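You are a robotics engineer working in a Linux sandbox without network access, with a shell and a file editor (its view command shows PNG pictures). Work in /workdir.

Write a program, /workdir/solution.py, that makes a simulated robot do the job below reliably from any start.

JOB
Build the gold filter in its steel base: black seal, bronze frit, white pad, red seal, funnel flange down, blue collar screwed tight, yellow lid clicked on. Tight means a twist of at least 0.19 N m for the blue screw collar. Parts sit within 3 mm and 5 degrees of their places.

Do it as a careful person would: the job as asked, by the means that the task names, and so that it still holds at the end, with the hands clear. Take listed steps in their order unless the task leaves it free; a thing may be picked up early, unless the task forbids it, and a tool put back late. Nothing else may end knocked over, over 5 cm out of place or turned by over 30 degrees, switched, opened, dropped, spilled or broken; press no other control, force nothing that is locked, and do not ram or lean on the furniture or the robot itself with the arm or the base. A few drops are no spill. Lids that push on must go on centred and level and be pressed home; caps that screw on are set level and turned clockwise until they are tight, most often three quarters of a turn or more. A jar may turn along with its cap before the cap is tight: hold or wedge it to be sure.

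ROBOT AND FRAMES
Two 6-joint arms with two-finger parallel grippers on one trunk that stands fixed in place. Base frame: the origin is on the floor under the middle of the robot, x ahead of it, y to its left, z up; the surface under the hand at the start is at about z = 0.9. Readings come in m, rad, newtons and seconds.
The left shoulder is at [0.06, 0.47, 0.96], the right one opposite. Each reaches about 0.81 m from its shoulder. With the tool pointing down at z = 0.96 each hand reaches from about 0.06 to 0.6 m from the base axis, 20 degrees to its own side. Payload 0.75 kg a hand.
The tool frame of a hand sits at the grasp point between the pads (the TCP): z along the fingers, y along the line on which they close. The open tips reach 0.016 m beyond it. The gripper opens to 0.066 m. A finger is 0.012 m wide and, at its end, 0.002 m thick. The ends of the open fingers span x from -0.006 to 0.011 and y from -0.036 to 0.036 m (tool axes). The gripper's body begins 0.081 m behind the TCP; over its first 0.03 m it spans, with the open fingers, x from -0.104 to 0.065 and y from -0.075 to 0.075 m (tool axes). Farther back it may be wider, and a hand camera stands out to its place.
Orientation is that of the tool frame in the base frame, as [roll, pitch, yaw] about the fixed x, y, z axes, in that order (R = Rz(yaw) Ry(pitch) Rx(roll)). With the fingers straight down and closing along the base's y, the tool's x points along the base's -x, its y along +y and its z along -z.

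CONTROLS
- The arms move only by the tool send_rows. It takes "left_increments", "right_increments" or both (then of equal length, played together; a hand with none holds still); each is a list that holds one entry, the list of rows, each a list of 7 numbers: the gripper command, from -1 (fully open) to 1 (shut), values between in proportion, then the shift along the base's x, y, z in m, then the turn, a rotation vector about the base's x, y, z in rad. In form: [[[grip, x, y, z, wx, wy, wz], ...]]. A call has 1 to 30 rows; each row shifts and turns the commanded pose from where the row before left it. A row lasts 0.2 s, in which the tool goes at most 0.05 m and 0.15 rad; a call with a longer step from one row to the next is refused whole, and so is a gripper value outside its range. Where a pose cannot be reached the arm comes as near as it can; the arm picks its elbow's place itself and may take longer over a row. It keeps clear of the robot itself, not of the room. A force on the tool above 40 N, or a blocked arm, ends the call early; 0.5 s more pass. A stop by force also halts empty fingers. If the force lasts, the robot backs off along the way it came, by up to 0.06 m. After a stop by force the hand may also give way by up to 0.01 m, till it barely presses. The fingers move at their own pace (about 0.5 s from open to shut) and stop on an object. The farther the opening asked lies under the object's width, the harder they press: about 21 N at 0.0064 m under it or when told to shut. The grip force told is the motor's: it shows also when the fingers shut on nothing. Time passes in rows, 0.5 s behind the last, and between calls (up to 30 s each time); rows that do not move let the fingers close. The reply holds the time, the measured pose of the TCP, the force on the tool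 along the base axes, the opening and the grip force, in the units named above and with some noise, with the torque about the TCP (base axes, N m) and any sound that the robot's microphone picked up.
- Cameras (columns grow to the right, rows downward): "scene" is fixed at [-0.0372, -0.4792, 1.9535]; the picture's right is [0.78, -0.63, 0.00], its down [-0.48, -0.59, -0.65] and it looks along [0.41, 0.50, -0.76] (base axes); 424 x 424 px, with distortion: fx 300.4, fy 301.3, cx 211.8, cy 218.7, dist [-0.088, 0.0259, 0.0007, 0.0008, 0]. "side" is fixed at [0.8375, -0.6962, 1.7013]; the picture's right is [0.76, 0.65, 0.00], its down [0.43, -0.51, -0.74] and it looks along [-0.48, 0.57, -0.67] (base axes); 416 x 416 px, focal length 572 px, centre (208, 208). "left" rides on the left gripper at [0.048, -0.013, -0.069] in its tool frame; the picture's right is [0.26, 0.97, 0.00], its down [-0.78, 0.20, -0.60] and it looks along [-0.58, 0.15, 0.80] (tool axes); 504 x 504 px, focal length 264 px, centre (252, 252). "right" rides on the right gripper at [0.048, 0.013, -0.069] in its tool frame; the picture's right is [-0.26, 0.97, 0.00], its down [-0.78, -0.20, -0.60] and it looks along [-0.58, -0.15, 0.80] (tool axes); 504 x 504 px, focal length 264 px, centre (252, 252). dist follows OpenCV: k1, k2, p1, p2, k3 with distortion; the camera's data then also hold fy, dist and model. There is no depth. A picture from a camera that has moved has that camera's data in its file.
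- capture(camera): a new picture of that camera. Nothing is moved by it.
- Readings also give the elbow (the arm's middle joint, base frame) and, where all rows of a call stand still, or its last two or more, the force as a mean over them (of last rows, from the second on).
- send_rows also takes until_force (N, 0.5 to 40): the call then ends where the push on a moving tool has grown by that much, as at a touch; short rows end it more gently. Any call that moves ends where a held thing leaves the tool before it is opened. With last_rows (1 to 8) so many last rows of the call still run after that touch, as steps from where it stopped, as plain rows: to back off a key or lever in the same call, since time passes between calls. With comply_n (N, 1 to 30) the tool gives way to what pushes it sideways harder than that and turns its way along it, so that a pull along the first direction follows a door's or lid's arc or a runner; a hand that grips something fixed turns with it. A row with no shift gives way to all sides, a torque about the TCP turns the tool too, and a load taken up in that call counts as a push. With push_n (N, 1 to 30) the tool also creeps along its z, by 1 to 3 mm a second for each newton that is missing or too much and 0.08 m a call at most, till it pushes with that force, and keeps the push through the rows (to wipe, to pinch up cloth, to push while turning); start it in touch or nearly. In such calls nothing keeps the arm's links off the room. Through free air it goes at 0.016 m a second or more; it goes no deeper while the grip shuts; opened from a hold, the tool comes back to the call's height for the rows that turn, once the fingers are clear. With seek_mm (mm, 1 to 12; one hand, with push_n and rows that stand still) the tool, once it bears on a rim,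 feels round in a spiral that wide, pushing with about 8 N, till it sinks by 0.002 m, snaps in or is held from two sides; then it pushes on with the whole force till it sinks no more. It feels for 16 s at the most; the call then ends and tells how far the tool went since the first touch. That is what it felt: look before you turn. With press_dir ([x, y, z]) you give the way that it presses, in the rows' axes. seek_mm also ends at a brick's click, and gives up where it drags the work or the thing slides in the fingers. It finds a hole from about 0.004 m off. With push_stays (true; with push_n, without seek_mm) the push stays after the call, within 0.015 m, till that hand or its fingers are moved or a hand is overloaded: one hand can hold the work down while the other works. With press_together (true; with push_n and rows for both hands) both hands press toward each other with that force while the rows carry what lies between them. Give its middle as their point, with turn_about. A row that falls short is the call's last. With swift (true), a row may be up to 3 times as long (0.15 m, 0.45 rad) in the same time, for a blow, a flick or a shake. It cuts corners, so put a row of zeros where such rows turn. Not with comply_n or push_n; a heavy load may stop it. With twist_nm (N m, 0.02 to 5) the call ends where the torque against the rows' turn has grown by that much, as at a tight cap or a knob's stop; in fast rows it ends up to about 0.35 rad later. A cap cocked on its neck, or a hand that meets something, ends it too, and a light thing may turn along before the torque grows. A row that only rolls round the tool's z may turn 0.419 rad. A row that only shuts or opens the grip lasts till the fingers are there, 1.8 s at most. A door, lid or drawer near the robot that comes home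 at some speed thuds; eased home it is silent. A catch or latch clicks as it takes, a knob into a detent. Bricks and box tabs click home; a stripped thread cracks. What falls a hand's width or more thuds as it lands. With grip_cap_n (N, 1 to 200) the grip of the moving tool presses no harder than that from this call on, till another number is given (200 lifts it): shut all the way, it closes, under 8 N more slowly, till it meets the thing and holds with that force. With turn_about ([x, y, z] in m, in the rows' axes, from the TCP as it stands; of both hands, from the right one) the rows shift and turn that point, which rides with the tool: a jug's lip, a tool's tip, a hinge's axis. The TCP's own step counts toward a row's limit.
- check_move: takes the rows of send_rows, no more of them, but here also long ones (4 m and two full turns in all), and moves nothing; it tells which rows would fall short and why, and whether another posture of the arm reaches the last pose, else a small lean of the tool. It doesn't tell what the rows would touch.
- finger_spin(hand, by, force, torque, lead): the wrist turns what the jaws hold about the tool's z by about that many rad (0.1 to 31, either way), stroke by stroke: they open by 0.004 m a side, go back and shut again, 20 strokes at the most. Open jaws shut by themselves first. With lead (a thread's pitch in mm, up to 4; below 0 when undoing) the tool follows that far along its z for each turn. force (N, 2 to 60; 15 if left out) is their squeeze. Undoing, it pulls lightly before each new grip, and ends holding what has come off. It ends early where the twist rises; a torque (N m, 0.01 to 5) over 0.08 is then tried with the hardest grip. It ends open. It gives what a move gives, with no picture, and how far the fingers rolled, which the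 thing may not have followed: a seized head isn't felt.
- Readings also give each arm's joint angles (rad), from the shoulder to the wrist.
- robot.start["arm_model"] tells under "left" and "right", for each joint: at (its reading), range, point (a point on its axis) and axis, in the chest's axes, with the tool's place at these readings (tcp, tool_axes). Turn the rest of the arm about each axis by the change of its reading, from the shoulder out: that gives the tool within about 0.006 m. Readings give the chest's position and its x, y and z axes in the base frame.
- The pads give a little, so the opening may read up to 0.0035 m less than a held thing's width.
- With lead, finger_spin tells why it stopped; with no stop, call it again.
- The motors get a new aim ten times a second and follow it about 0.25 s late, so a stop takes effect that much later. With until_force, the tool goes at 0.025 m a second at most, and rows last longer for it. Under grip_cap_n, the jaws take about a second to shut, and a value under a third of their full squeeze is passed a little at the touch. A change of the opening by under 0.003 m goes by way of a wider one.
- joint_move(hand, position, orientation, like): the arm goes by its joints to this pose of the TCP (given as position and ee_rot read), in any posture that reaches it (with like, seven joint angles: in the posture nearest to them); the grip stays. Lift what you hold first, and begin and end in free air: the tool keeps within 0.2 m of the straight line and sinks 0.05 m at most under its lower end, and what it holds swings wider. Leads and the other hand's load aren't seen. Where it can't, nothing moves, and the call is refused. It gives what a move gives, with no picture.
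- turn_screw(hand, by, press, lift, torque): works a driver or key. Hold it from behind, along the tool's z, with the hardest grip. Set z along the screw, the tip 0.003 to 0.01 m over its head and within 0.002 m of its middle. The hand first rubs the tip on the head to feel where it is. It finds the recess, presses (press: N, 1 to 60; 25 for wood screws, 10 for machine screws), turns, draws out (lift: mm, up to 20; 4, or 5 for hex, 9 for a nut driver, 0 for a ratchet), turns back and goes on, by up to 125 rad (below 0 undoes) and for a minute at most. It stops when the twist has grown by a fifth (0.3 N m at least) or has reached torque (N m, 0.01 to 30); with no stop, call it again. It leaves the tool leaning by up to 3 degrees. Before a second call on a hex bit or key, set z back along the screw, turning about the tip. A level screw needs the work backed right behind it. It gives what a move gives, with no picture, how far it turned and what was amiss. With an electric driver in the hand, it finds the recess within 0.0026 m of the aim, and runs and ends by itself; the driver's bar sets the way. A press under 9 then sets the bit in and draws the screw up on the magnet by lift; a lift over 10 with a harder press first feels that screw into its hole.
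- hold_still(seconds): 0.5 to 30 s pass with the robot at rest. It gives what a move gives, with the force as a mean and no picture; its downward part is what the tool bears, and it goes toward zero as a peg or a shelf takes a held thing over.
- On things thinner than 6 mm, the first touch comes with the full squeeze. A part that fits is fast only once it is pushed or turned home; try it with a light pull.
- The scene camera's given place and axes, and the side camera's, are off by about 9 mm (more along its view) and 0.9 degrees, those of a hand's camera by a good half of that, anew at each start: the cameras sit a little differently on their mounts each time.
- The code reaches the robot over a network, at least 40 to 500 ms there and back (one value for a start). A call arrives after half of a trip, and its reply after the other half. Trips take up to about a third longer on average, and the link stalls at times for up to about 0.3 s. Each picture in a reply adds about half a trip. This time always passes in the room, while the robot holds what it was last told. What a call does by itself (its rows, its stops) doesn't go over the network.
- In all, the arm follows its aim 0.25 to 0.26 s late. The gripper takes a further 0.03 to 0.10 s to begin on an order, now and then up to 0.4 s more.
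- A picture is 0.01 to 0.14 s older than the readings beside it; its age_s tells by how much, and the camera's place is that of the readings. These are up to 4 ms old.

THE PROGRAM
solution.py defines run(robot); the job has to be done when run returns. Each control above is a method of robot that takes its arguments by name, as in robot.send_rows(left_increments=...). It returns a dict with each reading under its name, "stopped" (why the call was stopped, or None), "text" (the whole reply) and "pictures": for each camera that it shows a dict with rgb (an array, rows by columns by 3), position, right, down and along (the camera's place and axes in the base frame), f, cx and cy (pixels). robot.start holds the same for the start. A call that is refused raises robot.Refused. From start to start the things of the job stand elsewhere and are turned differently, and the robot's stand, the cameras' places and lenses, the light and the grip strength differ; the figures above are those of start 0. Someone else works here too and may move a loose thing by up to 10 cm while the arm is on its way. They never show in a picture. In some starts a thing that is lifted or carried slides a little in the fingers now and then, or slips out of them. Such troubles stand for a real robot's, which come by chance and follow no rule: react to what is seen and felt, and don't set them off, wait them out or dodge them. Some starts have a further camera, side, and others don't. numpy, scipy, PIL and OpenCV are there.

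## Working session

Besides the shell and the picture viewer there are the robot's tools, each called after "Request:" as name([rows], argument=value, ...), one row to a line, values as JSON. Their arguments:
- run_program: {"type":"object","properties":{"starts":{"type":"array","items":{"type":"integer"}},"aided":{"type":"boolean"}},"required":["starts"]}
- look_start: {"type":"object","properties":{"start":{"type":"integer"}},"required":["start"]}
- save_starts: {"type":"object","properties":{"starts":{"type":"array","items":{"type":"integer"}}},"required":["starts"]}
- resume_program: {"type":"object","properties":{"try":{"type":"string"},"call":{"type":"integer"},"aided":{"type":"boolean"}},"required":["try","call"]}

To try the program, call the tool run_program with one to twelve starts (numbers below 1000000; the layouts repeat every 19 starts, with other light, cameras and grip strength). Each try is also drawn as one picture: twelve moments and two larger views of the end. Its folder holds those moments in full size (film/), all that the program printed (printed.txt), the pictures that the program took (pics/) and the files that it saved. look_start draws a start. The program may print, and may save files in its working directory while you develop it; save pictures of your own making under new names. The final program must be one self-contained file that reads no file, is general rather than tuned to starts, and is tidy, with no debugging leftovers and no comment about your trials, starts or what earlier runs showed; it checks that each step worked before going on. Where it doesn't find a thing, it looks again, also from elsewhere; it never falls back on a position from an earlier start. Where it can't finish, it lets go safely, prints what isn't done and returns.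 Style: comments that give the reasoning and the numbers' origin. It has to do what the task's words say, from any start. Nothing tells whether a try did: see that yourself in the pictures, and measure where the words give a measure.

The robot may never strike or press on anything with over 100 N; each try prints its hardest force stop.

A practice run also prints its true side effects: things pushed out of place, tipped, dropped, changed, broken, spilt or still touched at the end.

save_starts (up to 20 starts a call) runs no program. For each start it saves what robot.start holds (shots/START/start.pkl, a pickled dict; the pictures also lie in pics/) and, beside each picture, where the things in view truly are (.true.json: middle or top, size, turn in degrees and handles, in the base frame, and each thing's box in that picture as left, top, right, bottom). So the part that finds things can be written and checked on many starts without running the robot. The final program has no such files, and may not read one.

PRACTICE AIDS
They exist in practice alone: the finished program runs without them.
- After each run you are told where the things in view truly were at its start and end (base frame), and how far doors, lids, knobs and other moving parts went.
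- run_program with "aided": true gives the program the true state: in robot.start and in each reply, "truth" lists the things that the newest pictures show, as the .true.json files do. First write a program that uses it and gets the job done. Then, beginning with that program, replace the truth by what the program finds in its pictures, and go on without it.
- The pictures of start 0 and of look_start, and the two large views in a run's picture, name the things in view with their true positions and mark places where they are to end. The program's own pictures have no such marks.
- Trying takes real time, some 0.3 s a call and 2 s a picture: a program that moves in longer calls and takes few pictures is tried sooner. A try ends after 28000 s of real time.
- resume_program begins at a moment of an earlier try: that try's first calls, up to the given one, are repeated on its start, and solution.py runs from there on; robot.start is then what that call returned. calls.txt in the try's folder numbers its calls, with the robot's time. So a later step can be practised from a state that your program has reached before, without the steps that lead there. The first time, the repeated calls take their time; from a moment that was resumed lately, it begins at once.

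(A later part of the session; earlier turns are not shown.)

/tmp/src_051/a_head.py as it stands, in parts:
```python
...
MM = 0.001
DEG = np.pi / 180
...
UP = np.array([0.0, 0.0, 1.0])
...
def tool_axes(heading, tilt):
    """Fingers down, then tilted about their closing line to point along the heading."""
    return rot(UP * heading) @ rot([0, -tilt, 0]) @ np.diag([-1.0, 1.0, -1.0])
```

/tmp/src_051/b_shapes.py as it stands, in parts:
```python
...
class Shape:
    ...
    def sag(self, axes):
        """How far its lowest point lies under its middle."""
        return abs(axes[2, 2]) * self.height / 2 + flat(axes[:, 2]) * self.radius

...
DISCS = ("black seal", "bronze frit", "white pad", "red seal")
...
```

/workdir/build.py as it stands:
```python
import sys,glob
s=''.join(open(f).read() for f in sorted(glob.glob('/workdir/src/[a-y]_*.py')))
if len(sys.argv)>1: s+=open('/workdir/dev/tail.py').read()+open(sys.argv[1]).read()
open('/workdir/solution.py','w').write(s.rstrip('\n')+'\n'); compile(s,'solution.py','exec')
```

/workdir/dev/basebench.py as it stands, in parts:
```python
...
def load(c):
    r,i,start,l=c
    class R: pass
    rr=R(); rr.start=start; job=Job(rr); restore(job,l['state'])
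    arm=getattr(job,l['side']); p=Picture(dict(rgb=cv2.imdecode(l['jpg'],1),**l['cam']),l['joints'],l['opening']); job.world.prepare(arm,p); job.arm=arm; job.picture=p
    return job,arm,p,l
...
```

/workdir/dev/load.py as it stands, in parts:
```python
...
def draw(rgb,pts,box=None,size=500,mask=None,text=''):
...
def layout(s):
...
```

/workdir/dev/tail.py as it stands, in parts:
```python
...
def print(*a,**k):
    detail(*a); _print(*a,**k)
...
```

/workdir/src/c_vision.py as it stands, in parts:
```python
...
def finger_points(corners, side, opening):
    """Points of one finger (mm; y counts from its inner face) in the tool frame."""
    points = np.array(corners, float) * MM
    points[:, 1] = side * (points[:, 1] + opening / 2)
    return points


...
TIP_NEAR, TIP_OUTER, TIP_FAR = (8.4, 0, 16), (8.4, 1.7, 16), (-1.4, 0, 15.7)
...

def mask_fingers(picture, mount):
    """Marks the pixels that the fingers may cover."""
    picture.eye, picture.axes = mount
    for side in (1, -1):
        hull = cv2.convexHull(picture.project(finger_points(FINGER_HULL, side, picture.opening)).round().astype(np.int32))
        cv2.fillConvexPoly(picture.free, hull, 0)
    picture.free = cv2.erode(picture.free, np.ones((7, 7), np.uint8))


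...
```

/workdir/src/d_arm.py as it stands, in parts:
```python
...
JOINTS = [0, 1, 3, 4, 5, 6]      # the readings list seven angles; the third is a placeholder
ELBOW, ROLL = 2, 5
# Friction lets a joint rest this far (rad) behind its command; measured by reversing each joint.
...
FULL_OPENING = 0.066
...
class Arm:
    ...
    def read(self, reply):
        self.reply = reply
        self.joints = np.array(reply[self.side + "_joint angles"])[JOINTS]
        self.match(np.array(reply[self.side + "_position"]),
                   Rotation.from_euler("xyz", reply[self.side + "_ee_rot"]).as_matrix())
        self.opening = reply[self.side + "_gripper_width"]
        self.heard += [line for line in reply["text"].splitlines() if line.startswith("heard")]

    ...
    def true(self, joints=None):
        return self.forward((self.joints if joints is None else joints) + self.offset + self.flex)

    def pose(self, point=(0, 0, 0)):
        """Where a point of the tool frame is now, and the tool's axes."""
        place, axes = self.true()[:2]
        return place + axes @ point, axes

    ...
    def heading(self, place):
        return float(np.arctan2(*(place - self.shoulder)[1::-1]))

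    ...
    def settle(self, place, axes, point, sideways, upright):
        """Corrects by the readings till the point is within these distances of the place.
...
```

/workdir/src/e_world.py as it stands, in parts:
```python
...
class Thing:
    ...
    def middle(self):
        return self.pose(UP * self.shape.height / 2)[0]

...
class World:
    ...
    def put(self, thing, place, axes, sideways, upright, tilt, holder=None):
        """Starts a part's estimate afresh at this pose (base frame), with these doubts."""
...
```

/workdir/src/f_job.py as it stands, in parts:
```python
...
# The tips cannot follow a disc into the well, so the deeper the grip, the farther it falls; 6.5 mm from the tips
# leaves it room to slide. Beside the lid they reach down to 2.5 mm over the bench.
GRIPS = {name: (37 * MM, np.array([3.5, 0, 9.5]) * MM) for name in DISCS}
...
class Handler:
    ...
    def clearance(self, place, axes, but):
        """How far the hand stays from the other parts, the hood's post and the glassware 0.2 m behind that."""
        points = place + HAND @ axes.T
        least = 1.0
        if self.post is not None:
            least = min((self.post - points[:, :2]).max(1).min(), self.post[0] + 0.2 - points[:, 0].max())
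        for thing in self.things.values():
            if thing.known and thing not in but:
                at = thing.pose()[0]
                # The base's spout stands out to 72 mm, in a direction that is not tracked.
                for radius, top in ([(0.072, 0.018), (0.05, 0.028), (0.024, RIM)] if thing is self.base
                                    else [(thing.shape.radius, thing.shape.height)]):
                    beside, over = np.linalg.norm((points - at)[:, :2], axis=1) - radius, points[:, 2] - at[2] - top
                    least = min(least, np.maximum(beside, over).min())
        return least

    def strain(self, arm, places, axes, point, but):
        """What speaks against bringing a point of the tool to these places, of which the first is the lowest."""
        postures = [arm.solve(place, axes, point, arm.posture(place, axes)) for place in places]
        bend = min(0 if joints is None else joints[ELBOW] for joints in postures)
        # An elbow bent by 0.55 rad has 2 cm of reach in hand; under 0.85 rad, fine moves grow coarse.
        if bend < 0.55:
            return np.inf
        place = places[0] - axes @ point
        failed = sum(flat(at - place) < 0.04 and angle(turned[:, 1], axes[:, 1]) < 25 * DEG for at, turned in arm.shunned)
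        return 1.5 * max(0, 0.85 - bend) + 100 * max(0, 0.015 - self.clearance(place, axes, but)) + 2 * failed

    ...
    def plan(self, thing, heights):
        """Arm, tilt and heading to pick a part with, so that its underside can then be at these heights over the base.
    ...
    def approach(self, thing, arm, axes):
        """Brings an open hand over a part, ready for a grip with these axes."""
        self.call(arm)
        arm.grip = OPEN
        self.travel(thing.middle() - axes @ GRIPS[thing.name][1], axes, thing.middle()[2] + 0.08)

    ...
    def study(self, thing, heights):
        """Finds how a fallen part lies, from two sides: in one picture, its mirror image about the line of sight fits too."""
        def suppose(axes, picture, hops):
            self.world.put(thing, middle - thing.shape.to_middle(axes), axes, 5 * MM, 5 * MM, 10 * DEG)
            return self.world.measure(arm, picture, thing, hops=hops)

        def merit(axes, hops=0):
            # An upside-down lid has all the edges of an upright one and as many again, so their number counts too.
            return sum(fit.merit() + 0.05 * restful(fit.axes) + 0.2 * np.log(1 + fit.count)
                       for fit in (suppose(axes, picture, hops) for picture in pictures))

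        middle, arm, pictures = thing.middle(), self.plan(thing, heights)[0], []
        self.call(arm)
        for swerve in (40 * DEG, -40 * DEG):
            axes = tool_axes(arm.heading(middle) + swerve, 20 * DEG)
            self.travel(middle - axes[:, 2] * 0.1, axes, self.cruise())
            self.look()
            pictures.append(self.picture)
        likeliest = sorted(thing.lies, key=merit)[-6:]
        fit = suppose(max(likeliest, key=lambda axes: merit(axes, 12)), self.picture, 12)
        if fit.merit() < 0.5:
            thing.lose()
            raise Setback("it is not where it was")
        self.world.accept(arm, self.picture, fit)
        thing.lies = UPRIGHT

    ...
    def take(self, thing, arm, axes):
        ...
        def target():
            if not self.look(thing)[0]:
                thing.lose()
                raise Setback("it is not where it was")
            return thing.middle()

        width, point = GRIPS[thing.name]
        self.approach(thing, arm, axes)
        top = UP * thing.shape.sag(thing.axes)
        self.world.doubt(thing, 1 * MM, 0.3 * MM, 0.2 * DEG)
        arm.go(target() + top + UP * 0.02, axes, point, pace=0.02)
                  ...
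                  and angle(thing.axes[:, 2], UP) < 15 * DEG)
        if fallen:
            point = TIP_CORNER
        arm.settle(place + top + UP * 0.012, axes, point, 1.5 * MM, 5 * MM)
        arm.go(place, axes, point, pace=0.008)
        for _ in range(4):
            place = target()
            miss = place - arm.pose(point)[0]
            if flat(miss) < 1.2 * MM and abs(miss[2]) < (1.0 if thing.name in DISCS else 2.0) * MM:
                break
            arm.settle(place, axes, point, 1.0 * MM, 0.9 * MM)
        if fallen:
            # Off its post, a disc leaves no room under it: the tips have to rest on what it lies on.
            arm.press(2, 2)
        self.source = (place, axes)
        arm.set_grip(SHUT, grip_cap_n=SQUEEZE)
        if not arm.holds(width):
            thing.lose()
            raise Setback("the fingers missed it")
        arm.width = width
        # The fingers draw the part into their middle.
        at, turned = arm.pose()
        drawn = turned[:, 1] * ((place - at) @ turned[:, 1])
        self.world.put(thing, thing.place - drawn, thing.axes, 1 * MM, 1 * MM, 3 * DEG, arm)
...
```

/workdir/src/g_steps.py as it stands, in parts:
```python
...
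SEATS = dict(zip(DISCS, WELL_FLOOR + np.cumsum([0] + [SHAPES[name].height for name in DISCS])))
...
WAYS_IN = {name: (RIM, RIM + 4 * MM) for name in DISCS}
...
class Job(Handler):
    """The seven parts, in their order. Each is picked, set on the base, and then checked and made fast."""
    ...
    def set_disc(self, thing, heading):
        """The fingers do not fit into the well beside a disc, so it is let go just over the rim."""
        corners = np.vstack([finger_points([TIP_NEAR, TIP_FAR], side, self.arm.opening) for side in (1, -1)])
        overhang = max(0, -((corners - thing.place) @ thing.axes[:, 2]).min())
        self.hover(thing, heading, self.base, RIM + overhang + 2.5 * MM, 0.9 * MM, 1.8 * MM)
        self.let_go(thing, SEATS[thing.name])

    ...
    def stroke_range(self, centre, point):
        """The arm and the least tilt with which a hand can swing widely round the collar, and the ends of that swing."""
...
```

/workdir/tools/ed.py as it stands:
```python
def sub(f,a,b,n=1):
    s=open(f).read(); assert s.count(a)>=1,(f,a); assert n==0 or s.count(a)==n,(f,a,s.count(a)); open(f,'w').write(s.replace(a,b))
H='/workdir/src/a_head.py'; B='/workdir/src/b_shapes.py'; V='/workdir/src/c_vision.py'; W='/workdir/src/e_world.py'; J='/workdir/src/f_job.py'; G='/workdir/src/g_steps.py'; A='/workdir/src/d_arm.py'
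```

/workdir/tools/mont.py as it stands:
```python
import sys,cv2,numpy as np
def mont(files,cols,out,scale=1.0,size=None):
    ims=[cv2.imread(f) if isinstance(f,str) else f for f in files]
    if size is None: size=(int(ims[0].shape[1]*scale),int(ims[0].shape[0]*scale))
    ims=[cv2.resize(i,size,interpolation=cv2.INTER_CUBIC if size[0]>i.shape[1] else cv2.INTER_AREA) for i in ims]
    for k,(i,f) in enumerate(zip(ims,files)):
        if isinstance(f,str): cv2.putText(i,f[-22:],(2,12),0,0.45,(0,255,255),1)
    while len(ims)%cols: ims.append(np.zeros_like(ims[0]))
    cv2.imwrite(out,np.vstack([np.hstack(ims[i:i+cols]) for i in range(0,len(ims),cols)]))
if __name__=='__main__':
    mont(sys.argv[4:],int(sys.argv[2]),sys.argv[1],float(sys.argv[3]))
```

```bash
cd /workdir; cat > /tmp/p.py <<'E'
exec(open('/workdir/tools/ed.py').read())
sub(A,'ELBOW, ROLL = 2, 5','ELBOW, PITCH, ROLL = 2, 4, 5')
sub(J,'''        bend = min(0 if joints is None else joints[ELBOW] for joints in postures)
''','''        # Through a straight wrist, the two rolls would have to spin round.
        bend = min(0 if joints is None or joints[PITCH] < 0.3 else joints[ELBOW] for joints in postures)
''')
sub(J,'''self.post[0] + 0.2 - points[:, 0].max())
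''','''self.post[0] + 0.2 - points[:, 0].max())
            if least < -0.015:           # more than the post's place can be off
                return -np.inf
''')
sub(J,'''        for swerve in (40 * DEG, -40 * DEG):
            axes = tool_axes(arm.heading(middle) + swerve, 20 * DEG)
            self.travel''','''        for side in (1, -1):
            axes = max((tool_axes(arm.heading(middle) + side * swerve * DEG, 20 * DEG) for swerve in (40, 25, 10, -10)),
                       key=lambda axes: min(self.clearance(middle - axes[:, 2] * 0.1, axes, [thing]), 0.015))
            self.travel''')
sub(J,'''            return thing.middle()

        width, point = GRIPS[thing.name]
        self.approach(thing, arm, axes)
        top = UP * thing.shape.sag(thing.axes)
''','''            return thing.middle() + UP * short

        width, point = GRIPS[thing.name]
        top = UP * thing.shape.sag(thing.axes)
        # The tips stay 2.5 mm over the bench. A disc is too thin for much leeway, but it lies on a post.
        depth = -((tip_corners(FULL_OPENING) - point) @ axes[2]).min()
        short, leeway = (0, 1 * MM) if thing.name in DISCS else (max(0, depth + 2.5 * MM - top[2]), 2 * MM)
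        self.approach(thing, arm, axes)
''')
sub(J,'''abs(miss[2]) < (1.0 if thing.name in DISCS else 2.0) * MM:
                break
            arm.settle(place, axes, point, 1.0 * MM, 0.9 * MM)''','''abs(miss[2]) < leeway:
                break
            arm.settle(place, axes, point, 1.0 * MM, 0.9 * leeway)''')
sub(J,'''        self.source = (place, axes)
''','''        self.source = (thing.middle(), axes)
''')
sub(J,'''# leaves it room to slide. Beside the lid they reach down to 2.5 mm over the bench.''','''# leaves it room to slide.''')
sub(V,'''def mask_fingers(''','''def tip_corners(opening):
    return np.vstack([finger_points([TIP_NEAR, TIP_FAR], side, opening) for side in (1, -1)])


def mask_fingers(''')
sub(G,'''        corners = np.vstack([finger_points([TIP_NEAR, TIP_FAR], side, self.arm.opening) for side in (1, -1)])
        overhang = max(0, -((corners - thing.place) @ thing.axes[:, 2]).min())''','''        overhang = max(0, -((tip_corners(self.arm.opening) - thing.place) @ thing.axes[:, 2]).min())''')
E
python /tmp/p.py; ls dev/; cat dev/plans.py 2>/dev/null | head -30
```

```text
__pycache__
all.py
basebench.py
bias.py
bias2.py
bias3.py
catch.py
catch2.py
d20.py
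discs.py
fing.py
flex.py
flex2.py
geo.py
held.py
heldb.py
heldset.py
helpers.py
hs.py
lib0.py
load.py
lost.py
lost2.py
mem.py
met.py
mz.py
plans.py
post.py
post2.py
rep.py
s1.py
slide.py
studyb.py
sup.py
sup2.py
tail.py
thr.py
top.py
up.py
well.py
x1.py
x2.py
x3.py
x4.py
x5.py
x6.py
x7.py
x8.py
x9.py
y1.py
y2.py
y3.py
y4.py
z1.py
z2.py
z3.py
z4.py
exec(open('/workdir/dev/load.py').read())
for s in range(19):
    class R: pass
    r=R(); r.start=pickle.load(open(f'shots/{s}/start.pkl','rb')); job=Job(r); job.arm=job.left
    T={}
    for f in glob.glob(f'/workdir/shots/{s}/pics/*.true.json'):
        for t in json.load(open(f))['things']: T[t['name']]=t
    lay=layout(s)
    for n,c in lay.items(): job.world.put(job.things[n],c,np.eye(3),0,0,0)
    wb=T.get('waste bottle',{}).get('centre'); sw=T.get('hood light switch',{}).get('centre')
    if sw: job.post=np.array(sw[:2])+(0.014,-0.05)
    out=[]
    for n in SEATS:
        th=job.things[n]
        if not th.known: out.append(n+' ?'); continue
        lo,en=WAYS_IN[n]; t=time.time(); arm,tilt,h=job.plan(th,(lo,en+.02)); job.arm=arm
        height,_,point,_=GRIPS[n]; ax=tool_axes(h,tilt); pl=th.pose((0,0,height))[0]
        out.append('%s %s%d/%d c%d'%(n[:3],arm.side[0],round(tilt/DEG),round((h-arm.heading(pl))/DEG),job.clearance(pl-ax@point,ax,[th])*1000))
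        job.world.put(th,*job.base.pose((0,0,SEATS[n])),0,0,0,job.base)
    print(s,job.post,' | '.join(out),'%.1fs'%(time.time()-t),wb)
```

```bash
cd /workdir; cat > dev/plans.py <<'E'
exec(open('/workdir/dev/load.py').read())
for s in range(19):
    class R: pass
    r=R(); r.start=pickle.load(open(f'shots/{s}/start.pkl','rb')); job=Job(r); job.arm=job.left
    T={}
    for f in glob.glob(f'/workdir/shots/{s}/pics/*.true.json'):
        for t in json.load(open(f))['things']: T[t['name']]=t
    lay=layout(s)
    for n,c in lay.items(): job.world.put(job.things[n],c,np.eye(3),0,0,0)
    wb=T.get('waste bottle',{}).get('centre'); sw=T.get('hood light switch',{}).get('centre')
    if sw: job.post=np.array(sw[:2])+(0.014,-0.05)
    out=[]
    for n in SEATS:
        th=job.things[n]
        if not th.known: out.append(n+' ?'); continue
        lo,en=WAYS_IN[n]; t=time.time(); arm,tilt,h=job.plan(th,(lo,en+.02)); job.arm=arm
        point=GRIPS[n][1]; ax=tool_axes(h,tilt); pl=th.middle()
        out.append('%s %s%d/%d c%d'%(n[:3],arm.side[0],round(tilt/DEG),round((h-arm.heading(pl))/DEG),job.clearance(pl-ax@point,ax,[th])*1000))
        job.world.put(th,*job.base.pose((0,0,SEATS[n])),0,0,0,job.base)
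        if n=='collar':
            a,ti,f,l=job.stroke_range(th.middle(),point); out.append('[%s%d %d]'%(a.side[0],round(ti/DEG),round((f-l)/DEG)))
    print(s,' | '.join(out))
E
python dev/plans.py
```

```text
0 bla r12/0 c17 | bro r28/0 c19 | whi r24/0 c32 | red r36/0 c49 | fun r0/0 c32 | col r8/0 c89 | [r0 90] | lid r8/0 c29
1 bla l0/-15 c19 | bro l0/-15 c14 | whi l0/0 c36 | red l0/0 c58 | fun r16/0 c109 | col r20/0 c87 | [l0 90] | lid r20/15 c14
2 bla r16/0 c18 | bro r32/0 c18 | whi r24/0 c34 | red l36/0 c19 | fun r0/0 c30 | col r0/0 c83 | [r0 90] | lid r0/0 c26
3 bla l16/-15 c13 | bro l12/0 c24 | whi l12/0 c16 | red l12/0 c40 | fun r12/0 c23 | col r12/0 c70 | [r0 90] | lid r12/0 c30
4 bla l44/30 c15 | bro l44/30 c15 | whi l44/15 c52 | red l44/15 c62 | fun r16/0 c32 | col r20/0 c51 | [r12 80] | lid r24/0 c28
5 bla r4/0 c14 | bro r12/0 c28 | whi r20/0 c17 | red r28/0 c37 | fun r0/0 c39 | col r0/0 c34 | [r0 90] | lid r0/0 c45
6 bla l12/0 c15 | bro l12/0 c20 | whi l12/0 c18 | red l12/0 c96 | fun r24/0 c43 | col r28/0 c65 | [l8 70] | lid r28/0 c163
7 bla l32/-15 c17 | bro l32/-15 c19 | whi l32/0 c30 | red l32/0 c73 | fun l36/0 c33 | col r20/0 c60 | [r8 90] | lid l40/0 c22
8 bla l16/0 c16 | bro l16/0 c19 | whi l16/0 c19 | red l16/0 c75 | fun r8/0 c41 | col l28/0 c7 | [r0 90] | lid r12/0 c103
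9 bla l28/30 c15 | bro l28/-30 c14 | whi l28/0 c51 | red l28/0 c83 | fun l32/0 c68 | col r36/0 c19 | [r28 60] | lid r36/0 c110
10 bla r20/0 c15 | bro l24/0 c14 | whi l24/0 c32 | red l24/50 c29 | fun r0/0 c29 | col r0/0 c75 | [r0 90] | lid r0/0 c14
11 bla l24/-15 c16 | bro l24/-15 c15 | whi l24/0 c38 | red l24/0 c41 | fun r16/0 c16 | col r20/0 c42 | [r8 60] | lid r20/0 c161
12 bla l24/-15 c15 | bro r20/0 c34 | whi l24/0 c45 | red l24/0 c65 | fun l24/0 c72 | col r0/0 c27 | [r0 90] | lid r4/0 c24
13 bla r12/-15 c15 | bro r16/0 c27 | whi r32/0 c14 | red r32/0 c44 | fun r12/0 c42 | col r16/0 c97 | [r0 90] | lid r24/0 c3
14 bla r12/0 c15 | bro r20/0 c32 | whi r28/0 c17 | red l36/0 c18 | fun r0/0 c26 | col r0/-15 c22 | [r0 90] | lid r0/0 c37
15 bla r24/0 c19 | bro l28/0 c18 | whi l28/0 c22 | red l28/0 c113 | fun r0/0 c28 | col r4/0 c56 | [r0 90] | lid l32/0 c46
16 bla r20/0 c17 | bro l36/-15 c21 | whi l36/0 c26 | red l36/0 c50 | fun r24/0 c20 | col r28/0 c25 | [r16 60] | lid r28/0 c106
17 bla l8/-15 c13 | bro l8/0 c21 | whi l8/0 c18 | red l8/50 c20 | fun r20/0 c31 | col r24/0 c50 | [l4 90] | lid r24/0 c61
18 bla l0/15 c14 | bro l0/0 c32 | whi l0/15 c18 | red l0/0 c111 | fun r16/0 c63 | col r20/0 c140 | [l0 90] | lid r20/0 c18
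```

```bash
cd /workdir; python build.py dev/up.py
```

```text
(no output)
```

Request:
run_program(starts=[207,83,14], aided=true)

```text
start 207: the program ran to its end; ended at 700 s after 238 calls; force stops 2, the hardest at 40 N; side effects: gf funnel on the floor; picture: runs/054_start207/film.png
truly, at the start (base frame, m): steel filter base middle [0.393, 0.023, 0.93], turned -84.0 degrees; black seal middle [0.433, 0.133, 0.916], turned -77.0 degrees; bronze frit middle [0.503, 0.15, 0.917], turned -77.0 degrees; white filter pad middle [0.416, 0.203, 0.916], turned -77.0 degrees; red seal middle [0.486, 0.22, 0.916], turned -77.0 degrees; clear filter funnel middle [0.354, -0.117, 0.93], turned -66.0 degrees; blue screw collar middle [0.475, -0.285, 0.91], turned -139.0 degrees; yellow funnel lid middle [0.437, -0.162, 0.906], turned -76.0 degrees; disc rest middle [0.459, 0.176, 0.907], turned -77.0 degrees; hood light switch middle [0.509, 0.35, 1.3], turned to 14.0 degrees (shut -14.0, open 14.0); waste bottle cap middle [0.715, 0.115, 1.064], turned -90.0 degrees; waste bottle middle [0.715, 0.115, 0.986], turned -90.0 degrees
truly, at the end (base frame, m): steel filter base middle [0.393, 0.023, 0.93], turned -84.0 degrees; black seal middle [0.433, 0.133, 0.916], turned -77.0 degrees; bronze frit middle [0.503, 0.15, 0.917], turned -77.0 degrees; white filter pad middle [0.416, 0.203, 0.916], turned -77.0 degrees; red seal middle [0.486, 0.22, 0.916], turned -77.0 degrees; clear filter funnel middle [0.356, -0.04, 0.021], turned 95.0 degrees; blue screw collar middle [0.583, -0.234, 0.914], turned -146.0 degrees; yellow funnel lid middle [0.56, -0.071, 0.906], turned -105.0 degrees; hood light switch middle [0.509, 0.35, 1.3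], turned to 14.0 degrees (shut -14.0, open 14.0); disc rest middle [0.459, 0.176, 0.907], turned -77.0 degrees
truly, parts that move: hood light switch turns from -14 (shut) to 14 (open) degrees: 14 at the start, 14 to 14 on the way, 14 at the end
the right arm does not reach [ 0.441 -0.162  1.058]
DROP lid [ 0.44 -0.16  0.93] ([0.559, -0.071, 0.906], 0)
 STUDY lid 1 ([0.559, -0.071, 0.906], 0) call 36
OK lid 0 ([0.558, -0.071, 0.923], 1)
DROP collar [ 0.48 -0.29  0.93] ([0.583, -0.233, 0.914], 8)
 STUDY collar 8 ([0.583, -0.233, 0.914], 8) call 84
OK collar 0 ([0.583, -0.232, 0.931], 6)
DROP funnel [ 0.36 -0.11  0.95] ([0.356, -0.04, 0.021], 93)
 STUDY funnel 79 ([0.356, -0.04, 0.021], 93) call 151
 TURN 47 left (-165, 30) [ 0.37 -0.1   0.93] (-62, 30)
  funnel it is not where it was call 158
  funnel it is not where it was call 173
  funnel it is not where it was call 184
 STUDY funnel 86 ([0.356, -0.04, 0.021], 93) call 191
 TURN 47 left (14, 54) [ 0.37 -0.07  0.93] (63, 36)
  funnel it is not where it was call 197
  funnel it is not where it was call 205
  funnel it is not where it was call 216
 STUDY funnel 97 ([0.356, -0.04, 0.021], 93) call 225
 TURN 48 left (-76, 30) [ 0.37 -0.1   0.93] (-31, 30)
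  funnel stopped in row 13 (left hand): the force on the tool passed its limit at 40 N (the readings are from after the stop); the commanded pose is now the measured one call 230
 TURN 48 left (-76, 30) [ 0.37 -0.1   0.93] (-31, 30)
  funnel stopped in row 13 (left hand): the force on the tool passed its limit at 40 N (the readings are from after the stop); the commanded pose is now the measured one call 236
cpu 322

start 83: the program ran to its end; ended at 601 s after 196 calls; force stops 3, the hardest at 58 N; side effects: none; picture: runs/054_start83/film.png
truly, at the start (base frame, m): steel filter base middle [0.437, -0.065, 0.93], turned 113.0 degrees; black seal middle [0.388, 0.127, 0.916], turned -88.0 degrees; bronze frit middle [0.46, 0.129, 0.917], turned -88.0 degrees; white filter pad middle [0.386, 0.198, 0.916], turned -88.0 degrees; red seal middle [0.458, 0.201, 0.916], turned -88.0 degrees; clear filter funnel middle [0.546, 0.146, 0.93], turned -91.0 degrees; blue screw collar middle [0.517, -0.246, 0.91], turned 58.0 degrees; yellow funnel lid middle [0.528, 0.055, 0.906], turned 75.0 degrees; disc rest middle [0.423, 0.164, 0.907], turned -88.0 degrees; hood light switch middle [0.559, 0.35, 1.3], turned to 14.0 degrees (shut -14.0, open 14.0)
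truly, at the end (base frame, m): steel filter base middle [0.437, -0.065, 0.93], turned 113.0 degrees; black seal middle [0.388, 0.127, 0.916], turned -88.0 degrees; bronze frit middle [0.46, 0.129, 0.917], turned -88.0 degrees; white filter pad middle [0.386, 0.198, 0.916], turned -88.0 degrees; red seal middle [0.458, 0.201, 0.916], turned -88.0 degrees; clear filter funnel middle [0.58, 0.223, 0.921], turned 150.0 degrees; blue screw collar middle [0.597, -0.21, 0.91], turned 58.0 degrees; yellow funnel lid middle [0.539, 0.098, 0.906], turned 168.0 degrees; hood light switch middle [0.559, 0.35, 1.3], turned to 14.0 degrees (shut -14.0, open 14.0); disc rest middle [0.423, 0.164, 0.907], turned -88.0 degrees
truly, parts that move: hood light switch turns from -14 (shut) to 14 (open) degrees: 14 at the start, 14 to 14 on the way, 14 at the end
DROP lid [0.53 0.06 0.92] ([0.558, 0.109, 0.923], 116)
TROUBLE neither arm reaches both the lid and the base
DROP collar [ 0.51 -0.25  0.93] ([0.598, -0.21, 0.91], 0)
 STUDY collar 0 ([0.598, -0.21, 0.91], 0) call 59
OK collar 0 ([0.598, -0.209, 0.93], 1)
DROP funnel [0.55 0.15 0.95] ([0.58, 0.223, 0.921], 93)
 STUDY funnel 107 ([0.58, 0.223, 0.921], 93) call 105
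 TURN 40 right (92, 54) [ 0.4  -0.34  0.94] (21, 36)
  funnel it is not where it was call 111
 STUDY funnel 85 ([0.58, 0.223, 0.921], 93) call 120
 TURN 40 left (2, 54) [ 0.37 -0.19  0.93] (-47, 54)
  funnel it is not where it was call 126
 STUDY funnel 83 ([0.58, 0.223, 0.921], 93) call 134
 TURN 37 left (3, 54) [ 0.37 -0.19  0.93] (-67, 54)
  funnel it is not where it was call 140
 STUDY funnel 85 ([0.58, 0.223, 0.921], 93) call 152
 TURN 37 left (2, 54) [ 0.37 -0.19  0.92] (-67, 54)
  funnel it is not where it was call 158
  funnel it is not where it was call 170
 STUDY funnel 93 ([0.58, 0.223, 0.921], 93) call 177
 TURN 39 left (50, 54) [ 0.37 -0.19  0.92] (-66, 54)
  funnel stopped in row 14 (left hand): the force on the tool passed its limit at 47 N (the readings are from after the stop); the commanded pose is now the measured one call 182
 TURN 39 left (50, 54) [ 0.37 -0.19  0.92] (-66, 54)
  funnel stopped in row 14 (left hand): the force on the tool passed its limit at 46 N (the readings are from after the stop); the commanded pose is now the measured one call 188
 TURN 38 left (50, 54) [ 0.37 -0.19  0.92] (-66, 54)
  funnel stopped in row 14 (left hand): the force on the tool passed its limit at 58 N (the readings are from after the stop); the commanded pose is now the measured one call 194
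cpu 279

start 14: the program ran to its end; ended at 779 s after 278 calls; force stops 0; side effects: none; picture: runs/054_start14/film.png
truly, at the start (base frame, m): steel filter base middle [0.377, -0.102, 0.93], turned 14.0 degrees; black seal middle [0.346, 0.041, 0.916], turned -97.0 degrees; bronze frit middle [0.418, 0.032, 0.917], turned -97.0 degrees; white filter pad middle [0.355, 0.112, 0.916], turned -97.0 degrees; red seal middle [0.427, 0.103, 0.916], turned -97.0 degrees; clear filter funnel middle [0.304, -0.321, 0.93], turned -153.0 degrees; blue screw collar middle [0.313, -0.233, 0.91], turned -104.0 degrees; yellow funnel lid middle [0.498, -0.24, 0.906], turned 41.0 degrees; disc rest middle [0.386, 0.072, 0.907], turned -97.0 degrees; hood light switch middle [0.459, 0.25, 1.3], turned to 14.0 degrees (shut -14.0, open 14.0); waste bottle cap middle [0.665, 0.015, 1.064], turned -90.0 degrees; waste bottle middle [0.665, 0.015, 0.986], turned -90.0 degrees; memory module middle [0.612, -0.345, 0.905], turned -85.0 degrees; wash bottle middle [0.676, 0.124, 1.005], turned -30.0 degrees; short stir bar middle [0.674, -0.135, 0.908], turned -82.0 degrees
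truly, at the end (base frame, m): steel filter base middle [0.377, -0.102, 0.93], turned 14.0 degrees; black seal middle [0.346, 0.041, 0.916], turned -97.0 degrees; bronze frit middle [0.418, 0.032, 0.917], turned -97.0 degrees; white filter pad middle [0.355, 0.112, 0.916], turned -97.0 degrees; red seal middle [0.427, 0.103, 0.916], turned -97.0 degrees; clear filter funnel middle [0.317, -0.221, 0.921], turned 168.0 degrees; blue screw collar middle [0.275, -0.159, 0.91], turned -109.0 degrees; yellow funnel lid middle [0.388, -0.274, 0.906], turned 58.0 degrees; hood light switch middle [0.459, 0.25, 1.3], turned to 14.0 degrees (shut -14.0, open 14.0); disc rest middle [0.386, 0.072, 0.907], turned -97.0 degrees; memory module middle [0.612, -0.345, 0.905], turned -85.0 degrees
truly, parts that move: hood light switch turns from -14 (shut) to 14 (open) degrees: 14 at the start, 14 to 14 on the way, 14 at the end
DROP lid [ 0.51 -0.25  0.93] ([0.465, -0.258, 0.906], 180)
 STUDY lid 180 ([0.465, -0.258, 0.906], 180) call 38
 TURN 12 right (46, 46) [ 0.4  -0.4   0.92] (26, 44)
  lid it had to be turned over call 55
 STUDY lid 90 ([0.394, -0.397, 0.924], 91) call 63
 TURN 16 right (27, 54) [ 0.4  -0.28  0.91] (31, 36)
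  lid it had to be turned over call 82
 STUDY lid 0 ([0.388, -0.274, 0.906], 0) call 90
OK lid 2 ([0.386, -0.275, 0.924], 1)
staging collar it is not where it was
DROP funnel [ 0.31 -0.33  0.96] ([0.437, -0.332, 0.921], 93)
 STUDY funnel 90 ([0.437, -0.332, 0.921], 93) call 138
 TURN 13 right (73, 0) [ 0.34 -0.22  0.92] (-81, 0)
  funnel it had to be turned over call 158
 STUDY funnel 90 ([0.317, -0.221, 0.921], 93) call 169
 TURN 14 right (-82, 54) [ 0.37 -0.34  0.93] (22, 36)
  funnel it is not where it was call 174
 STUDY funnel 89 ([0.317, -0.221, 0.921], 93) call 185
 TURN 13 right (-82, 54) [ 0.37 -0.34  0.93] (21, 36)
  funnel it is not where it was call 190
 STUDY funnel 86 ([0.317, -0.221, 0.921], 93) call 211
 TURN 14 right (90, 54) [ 0.34 -0.37  0.93] (20, 36)
  funnel it is not where it was call 216
  funnel it is not where it was call 223
 STUDY funnel 93 ([0.317, -0.221, 0.921], 93) call 233
 TURN 13 right (100, 54) [ 0.37 -0.34  0.93] (23, 36)
  funnel it is not where it was call 241
 STUDY funnel 93 ([0.317, -0.221, 0.921], 93) call 252
 TURN 14 right (99, 54) [ 0.37 -0.34  0.93] (23, 36)
  funnel it is not where it was call 257
 STUDY funnel 93 ([0.317, -0.221, 0.921], 93) call 268
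 TURN 14 right (100, 54) [ 0.37 -0.34  0.93] (23, 36)
  funnel it is not where it was call 275
cpu 398
```

```bash
cd /workdir; grep -H "slipped\|not seen in the fingers" runs/0[2-5]*/printed.txt | cut -c1-110 | sed 's/printed.txt//' ; echo; grep -H "^SLID" runs/0[3-5]*/printed.txt | sed 's/\/printed.txt//; s/runs\///' | cut -c1-80 | head -60; ls runs | awk -F_ '$1>=30' | wc -l
```

```text
runs/020_start4/:collar: it is not seen in the fingers; trying again
runs/026_start2/:lid: it slipped out of the fingers; trying again
runs/031_start29/:bronze frit: it is not seen in the fingers; trying again
runs/031_start29/:bronze frit: it slipped out of the fingers; trying again
runs/035_start39/:black seal: it slipped out of the fingers; trying again
runs/035_start39/:bronze frit: it slipped out of the fingers; trying again
runs/035_start39/:white pad: it slipped out of the fingers; trying again
runs/035_start39/:red seal: it slipped out of the fingers; trying again
runs/035_start39/:funnel: it slipped out of the fingers; trying again
runs/035_start39/:collar: it slipped out of the fingers; trying again
runs/035_start39/:lid: it slipped out of the fingers; trying again
runs/035_start40/:black seal: it slipped out of the fingers; trying again
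runs/035_start40/:bronze frit: it is not seen in the fingers; trying again
runs/035_start40/:bronze frit: it slipped out of the fingers; trying again
runs/035_start40/:bronze frit: it slipped out of the fingers; trying again
runs/035_start40/:white pad: it slipped out of the fingers; trying again
runs/035_start40/:red seal: it slipped out of the fingers; trying again
runs/035_start40/:funnel: it slipped out of the fingers; trying again
runs/035_start40/:collar: it slipped out of the fingers; trying again
runs/035_start40/:lid: it slipped out of the fingers; trying again
runs/035_start40/:lid: it slipped out of the fingers; trying again
runs/035_start41/:black seal: it slipped out of the fingers; trying again
runs/035_start41/:bronze frit: it slipped out of the fingers; trying again
runs/035_start41/:white pad: it slipped out of the fingers; trying again
runs/035_start41/:white pad: it slipped out of the fingers; trying again
runs/035_start41/:red seal: it slipped out of the fingers; trying again
runs/035_start41/:funnel: it slipped out of the fingers; trying again
runs/035_start41/:collar: it slipped out of the fingers; trying again
runs/035_start41/:lid: it slipped out of the fingers; trying again
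runs/035_start42/:black seal: it slipped out of the fingers; trying again
runs/035_start42/:bronze frit: it slipped out of the fingers; trying again
runs/035_start42/:bronze frit: it slipped out of the fingers; trying again
runs/035_start42/:white pad: it slipped out of the fingers; trying again
runs/035_start42/:red seal: it slipped out of the fingers; trying again
runs/035_start42/:funnel: it slipped out of the fingers; trying again
runs/035_start42/:collar: it slipped out of the fingers; trying again
runs/035_start42/:lid: it slipped out of the fingers; trying again
runs/035_start42/:lid: it slipped out of the fingers; trying again
runs/035_start43/:black seal: it slipped out of the fingers; trying again
runs/035_start43/:bronze frit: it slipped out of the fingers; trying again
runs/035_start43/:white pad: it slipped out of the fingers; trying again
runs/035_start43/:red seal: it slipped out of the fingers; trying again
runs/035_start43/:funnel: it slipped out of the fingers; trying again
runs/035_start43/:collar: it slipped out of the fingers; trying again
runs/035_start43/:lid: it slipped out of the fingers; trying again
runs/035_start44/:black seal: it slipped out of the fingers; trying again
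runs/035_start44/:bronze frit: it slipped out of the fingers; trying again
runs/035_start44/:white pad: it slipped out of the fingers; trying again
runs/035_start44/:red seal: it slipped out of the fingers; trying again
runs/035_start44/:funnel: it slipped out of the fingers; trying again
runs/035_start44/:collar: it slipped out of the fingers; trying again
runs/035_start44/:lid: it slipped out of the fingers; trying again
runs/036_start47/:bronze frit: it slipped out of the fingers; trying again
runs/036_start54/:black seal: it is not seen in the fingers; trying again
runs/036_start54/:black seal: it is not seen in the fingers; trying again
runs/036_start54/:black seal: it is not seen in the fingers; trying again
runs/036_start54/:black seal: it is not seen in the fingers; trying again
runs/036_start54/:black seal: it is not seen in the fingers; trying again
runs/036_start54/:black seal: it is not seen in the fingers; trying again
runs/036_start54/:black seal: it is not seen in the fingers; trying again
runs/036_start54/:black seal: it is not seen in the fingers; trying again
runs/039_start67/:red seal: it slipped out of the fingers; trying again
runs/039_start68/:bronze frit: it slipped out of the fingers; trying again
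runs/041_start82/:bronze frit: it slipped out of the fingers; trying again
runs/041_start83/:bronze frit: it slipped out of the fingers; trying again
runs/041_start84/:bronze frit: it slipped out of the fingers; trying again
runs/042_start83/:    raise Setback("it slipped out of the fingers")
runs/042_start83/:<run_path>.Setback: it slipped out of the fingers
runs/043_start47/:bronze frit: it slipped out of the fingers; trying again
runs/044_start103/:funnel: it is not seen in the fingers; trying again
runs/047_start200/:lid: it slipped out of the fingers; trying again
runs/047_start205/:lid: it slipped out of the fingers; trying again
runs/048_start207/:bronze frit: it slipped out of the fingers; trying again
runs/048_start207/:bronze frit: it slipped out of the fingers; trying again

031_start12:SLID black seal call 27 [0.2 0.2 2.7] 5
031_start12:SLID collar call 229 [-2.  -0.1 -1.6] 11
031_start12:SLID collar call 231 [ 0.9  0.1 -4.3] 7
031_start30:SLID bronze frit call 60 [ 1.1 -0.   2.4] 0
031_start31:SLID bronze frit call 63 [1.  0.  2.3] 0
031_start31:SLID collar call 222 [ 0.8  0.4 -2.5] 4
031_start31:SLID collar call 224 [ 1.6 -0.1 -3.3] 7
031_start33:SLID funnel call 158 [ 0.4 -0.1  2.9] 1
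031_start33:SLID collar call 224 [ 0.8  0.4 -2.4] 4
032_start12:SLID collar call 123 [ 1.   0.  -0.1] 7
032_start31:SLID funnel call 29 [1.5 0.1 2.7] 0
032_start31:SLID collar call 94 [ 1.2  0.  -0.2] 7
033_start31:SLID collar call 117 [ 1.2  0.1 -0.1] 7
034_start18:SLID funnel call 38 [ 3.5  0.5 -3.8] 1
035_start40:SLID lid call 460 [-0.3 -0.1  6.7] 2
035_start42:SLID bronze frit call 132 [ 3.9  1.2 -1.7] 1
035_start42:SLID collar call 392 [-0.   0.1  3.3] 3
035_start42:SLID lid call 524 [1.7 0.1 1.9] 1
035_start42:SLID lid call 590 [1.6 0.1 2.1] 1
035_start43:SLID bronze frit call 134 [ 3.3  0.9 -3.8] 5
035_start43:SLID bronze frit call 138 [-3.8 -0.9  3.1] 9
036_start47:SLID black seal call 25 [ 0.4 -0.2 -3.4] 4
036_start47:SLID white pad call 125 [-2.1  0.4  1.7] 2
036_start47:SLID red seal call 150 [ 0.4 -0.3 -3.3] 4
036_start51:SLID white pad call 106 [ 2.   0.4 -1.8] 2
036_start51:SLID white pad call 111 [ 2.   0.4 -1.6] 3
037_start54:SLID black seal call 23 [0.2 0.1 2.6] 5
037_start54:SLID black seal call 26 [-0.1 -0.1 -2.9] 5
037_start54:SLID white pad call 91 [-2.4  0.5  2.1] 3
037_start55:SLID collar call 217 [-1.2 -0.1  0.1] 8
037_start57:SLID bronze frit call 74 [ 2.4 -0.   2.8] 5
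037_start57:SLID collar call 190 [ 1.1  0.  10.1] 1
037_start57:SLID lid call 347 [ 0.7 -0.  -0.6] 8
037_start59:SLID collar call 185 [-1.5  0.3 -0.7] 9
037_start60:SLID funnel call 146 [0.9 0.1 3.3] 1
037_start60:SLID funnel call 176 [ 2.8  0.3 -2.3] 0
037_start60:SLID collar call 229 [-1.5  0.1 -0.1] 8
037_start61:SLID white pad call 99 [ 3.6 -0.9 -4.3] 2
037_start61:SLID white pad call 108 [-3.9  0.6  5.1] 2
038_start59:SLID lid call 519 [-1.2 -0.1 -0.2] 8
038_start59:SLID lid call 521 [ 2.   0.1 -0.4] 16
039_start67:SLID funnel call 194 [ 2.5 -0.2 -6.1] 1
039_start68:SLID lid call 534 [2.1 0.1 4.2] 2
039_start70:SLID lid call 360 [ 5.  -0.1  2.5] 4
039_start70:SLID lid call 373 [-0.2 -0.  -1.3] 7
039_start71:SLID funnel call 182 [ 5.8  0.4 -3.6] 8
039_start71:SLID funnel call 184 [ 3.7 -0.4 -3.1] 6
039_start71:SLID funnel call 191 [ 3.   0.3 -1.2] 8
039_start72:SLID white pad call 100 [ 2.1 -0.   3.7] 3
039_start73:SLID lid call 426 [ 0.6 -0.  -0.6] 7
040_start71:SLID collar call 208 [ 1.1 -0.1 -0.2] 7
040_start76:SLID collar call 214 [-1.3 -0.1 -0.2] 9
040_start76:SLID lid call 379 [ 1.2 -0.1 -0.2] 11
040_start77:SLID funnel call 149 [ 1.5  0.1 -6.6] 0
040_start78:SLID collar call 194 [-1.   0.2 -0.5] 9
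040_start80:SLID funnel call 147 [2.  0.1 3.8] 0
041_start81:SLID collar call 191 [-1.9  0.3 -0.7] 11
041_start82:SLID bronze frit call 64 [ 5.2 -0.4  1.1] 13
041_start84:SLID funnel call 172 [1.9 0.8 2.3] 1
041_start85:SLID black seal call 40 [1.6 0.1 2.4] 3
146
```

```bash
cd /workdir; for r in 054_start14 054_start207 054_start83; do echo $r; grep -B1 "STUDY funnel\|funnel it is not" runs/$r/detail.txt | grep -v "^--" | cut -c1-100; done | head -90
```

```text
054_start14
  [138] L43 r funnel      view 1.00 sup 0.79 surp 0.4 [ 0.7 -0.4 -2.1] [-0.1  1.7]  TRUE [0.437, -0.
 STUDY funnel 90 ([0.437, -0.332, 0.921], 93) call 138
  [169] L53 r funnel      view 1.00 sup 0.60 surp 2.4 [12.1  0.5  9.3] [-1.4  7.1]  TRUE [0.317, -0.
 STUDY funnel 90 ([0.317, -0.221, 0.921], 93) call 169
  [174] L55 r funnel      view 0.62 sup 0.24 surp 4.8 [-21.2   2.8  -4.8] [2.1 3.8]  TRUE [0.317, -0
  funnel it is not where it was call 174
  [185] L59 r funnel      view 1.00 sup 0.62 surp 5.1 [30.2  3.9 -1. ] [ 1.1 -8. ]  TRUE [0.317, -0.
 STUDY funnel 89 ([0.317, -0.221, 0.921], 93) call 185
  [190] L61 r funnel      view 0.65 sup 0.19 surp 1.2 [ 0.1 -3.  -0.8] [ 0.3 -0.5]  TRUE [0.317, -0.
  funnel it is not where it was call 190
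  [211] L70 r funnel      view 1.00 sup 0.53 surp 2.1 [ -6.1   1.1 -14.4] [-4.5  0. ]  TRUE [0.317, 
 STUDY funnel 86 ([0.317, -0.221, 0.921], 93) call 211
  [216] L72 r funnel      view 0.69 sup 0.33 surp 4.5 [24.1  9.2 -3.7] [ 0.4 -4.1]  TRUE [0.317, -0.
  funnel it is not where it was call 216
  [223] L75 r funnel      view 1.00 sup 0.51 surp 2.2 [  2.   -3.6 -13.4] [-6.2  4.3]  TRUE [0.317, 
  funnel it is not where it was call 223
  [233] L79 r funnel      view 1.00 sup 0.64 surp 3.4 [ 3.2 -0.5 21.7] [ 4.6 -4.2]  TRUE [0.317, -0.
 STUDY funnel 93 ([0.317, -0.221, 0.921], 93) call 233
  [241] L82 r funnel      view 0.84 sup 0.52 surp 0.1 [-0.2  0.1 -0.1] [0.  0.1]  TRUE [0.317, -0.22
  funnel it is not where it was call 241
  [252] L86 r funnel      view 1.00 sup 0.66 surp 2.5 [-4.1 -1.7 12.5] [3.2 9.8]  TRUE [0.317, -0.22
 STUDY funnel 93 ([0.317, -0.221, 0.921], 93) call 252
  [257] L88 r funnel      view 0.69 sup 0.69 surp 1.0 [-1.4  1.9  0.8] [-0.4 -0. ]  TRUE [0.317, -0.
  funnel it is not where it was call 257
  [268] L92 r funnel      view 1.00 sup 0.64 surp 2.7 [-5.1 -1.7 13.3] [ 4. 10.]  TRUE [0.317, -0.22
 STUDY funnel 93 ([0.317, -0.221, 0.921], 93) call 268
  [275] L95 r funnel      view 0.88 sup 0.67 surp 3.3 [-0.1  2.2 -1.3] [-1.6 -0.6]  TRUE [0.317, -0.
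  funnel it is not where it was call 275
054_start207
  [151] L47 l funnel      view 0.92 sup 0.59 surp 1.9 [ -3.4 -11.2   0.8] [-3.3 10.7]  TRUE [0.356, 
 STUDY funnel 79 ([0.356, -0.04, 0.021], 93) call 151
  [158] L49 l funnel      view 0.45 sup 0.56 surp 3.8 [16.5  1.3  8.4] [-1.1 -4.1]  TRUE [0.356, -0.
  funnel it is not where it was call 158
  [173] L55 l funnel      view 0.93 sup 0.39 surp 3.3 [-12.5  14.1   6.4] [-2.4 -1.8]  TRUE [0.356, 
  funnel it is not where it was call 173
  [184] L60 l funnel      view 0.78 sup 0.34 surp 1.2 [-5.5 -5.5  0.8] [1.3 3.9]  TRUE [0.356, -0.04
  funnel it is not where it was call 184
  [191] L63 l funnel      view 0.80 sup 0.70 surp 3.2 [  3.7  -4.6 -18.8] [-2.8  4.6]  TRUE [0.356, 
 STUDY funnel 86 ([0.356, -0.04, 0.021], 93) call 191
  [197] L65 l funnel      view 0.46 sup 0.32 surp 1.5 [-3.5 11.1 -5.2] [-0.   0.2]  TRUE [0.356, -0.
  funnel it is not where it was call 197
  [205] L68 l funnel      view 0.91 sup 0.45 surp 3.9 [-10.9 -14.9  17. ] [-16.1  -4. ]  TRUE [0.356
  funnel it is not where it was call 205
  [216] L73 l funnel      view 0.75 sup 0.47 surp 2.3 [ -5.5  -2.9 -11.2] [ -2.2 -13. ]  TRUE [0.356
  funnel it is not where it was call 216
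  [225] L77 l funnel      view 1.00 sup 0.55 surp 0.9 [ 0.6 -3.9 -0.4] [-6.9 -0.5]  TRUE [0.356, -0.
 STUDY funnel 97 ([0.356, -0.04, 0.021], 93) call 225
054_start83
  [105] L32 r funnel      view 0.58 sup 0.82 surp 2.2 [ 4.8  3.  12.1] [17.8  1.3]  TRUE [0.58, 0.22
 STUDY funnel 107 ([0.58, 0.223, 0.921], 93) call 105
  [111] L34 r funnel      view 0.34 sup 0.35 surp 0.9 [ 3.7 -2.7  3.6] [ 0.1 -0.6]  TRUE [0.58, 0.22
  funnel it is not where it was call 111
  [120] L37 l funnel      view 0.94 sup 0.62 surp 3.5 [ 10.6  -7.9 -15.6] [2.5 5.5]  TRUE [0.58, 0.2
 STUDY funnel 85 ([0.58, 0.223, 0.921], 93) call 120
  [126] L39 l funnel      view 0.51 sup 0.38 surp 1.2 [-5.7 -2.2  2.8] [-1.3 -0.2]  TRUE [0.58, 0.22
  funnel it is not where it was call 126
  [134] L42 l funnel      view 0.93 sup 0.61 surp 2.3 [ 4.8 -9.4 -7.3] [2.5 6.9]  TRUE [0.58, 0.223,
 STUDY funnel 83 ([0.58, 0.223, 0.921], 93) call 134
  [140] L44 l funnel      view 0.61 sup 0.30 surp 2.4 [-5.  -0.  12.4] [-0.3 -1.7]  TRUE [0.58, 0.22
  funnel it is not where it was call 140
  [152] L49 l funnel      view 0.93 sup 0.62 surp 3.5 [  8.6  -9.5 -15.6] [2.4 4.9]  TRUE [0.58, 0.2
 STUDY funnel 85 ([0.58, 0.223, 0.921], 93) call 152
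  [158] L51 l funnel      view 0.58 sup 0.28 surp 1.8 [-7.3  0.6  6.7] [-0.5 -0.1]  TRUE [0.58, 0.22
  funnel it is not where it was call 158
  [170] L56 l funnel      view 0.89 sup 0.40 surp 3.3 [-4.7 19.8 -1.7] [-3.1  3.2]  TRUE [0.58, 0.22
  funnel it is not where it was call 170
  [177] L59 l funnel      view 1.00 sup 0.80 surp 0.7 [ 1.1 -2.1 -0.1] [5.7 1.4]  TRUE [0.58, 0.223,
 STUDY funnel 93 ([0.58, 0.223, 0.921], 93) call 177
```

```bash
cd /workdir; cat > /tmp/t.py <<'E'
exec(open('/workdir/dev/load.py').read())
ims=[]
for run,I in (('054_start14',(52,53,86,88,89)),('054_start207',(47,63)),('054_start83',(37,))):
    L=pickle.load(open(f'runs/{run}/log.pkl','rb'))['looks']
    for i in I:
        l=L[i]; F=l['fits'][-1:]
        ims.append(draw(cv2.imdecode(l['jpg'],1),[f['pixels'] for f in F],box=(252,252,504),size=380,text=f'{run[4:]} L{i} '+' '.join('%.2f'%f['support'] for f in F)))
mont(ims,4,'/workdir/view/a.png')
E
python /tmp/t.py
```

```text
(no output)
```

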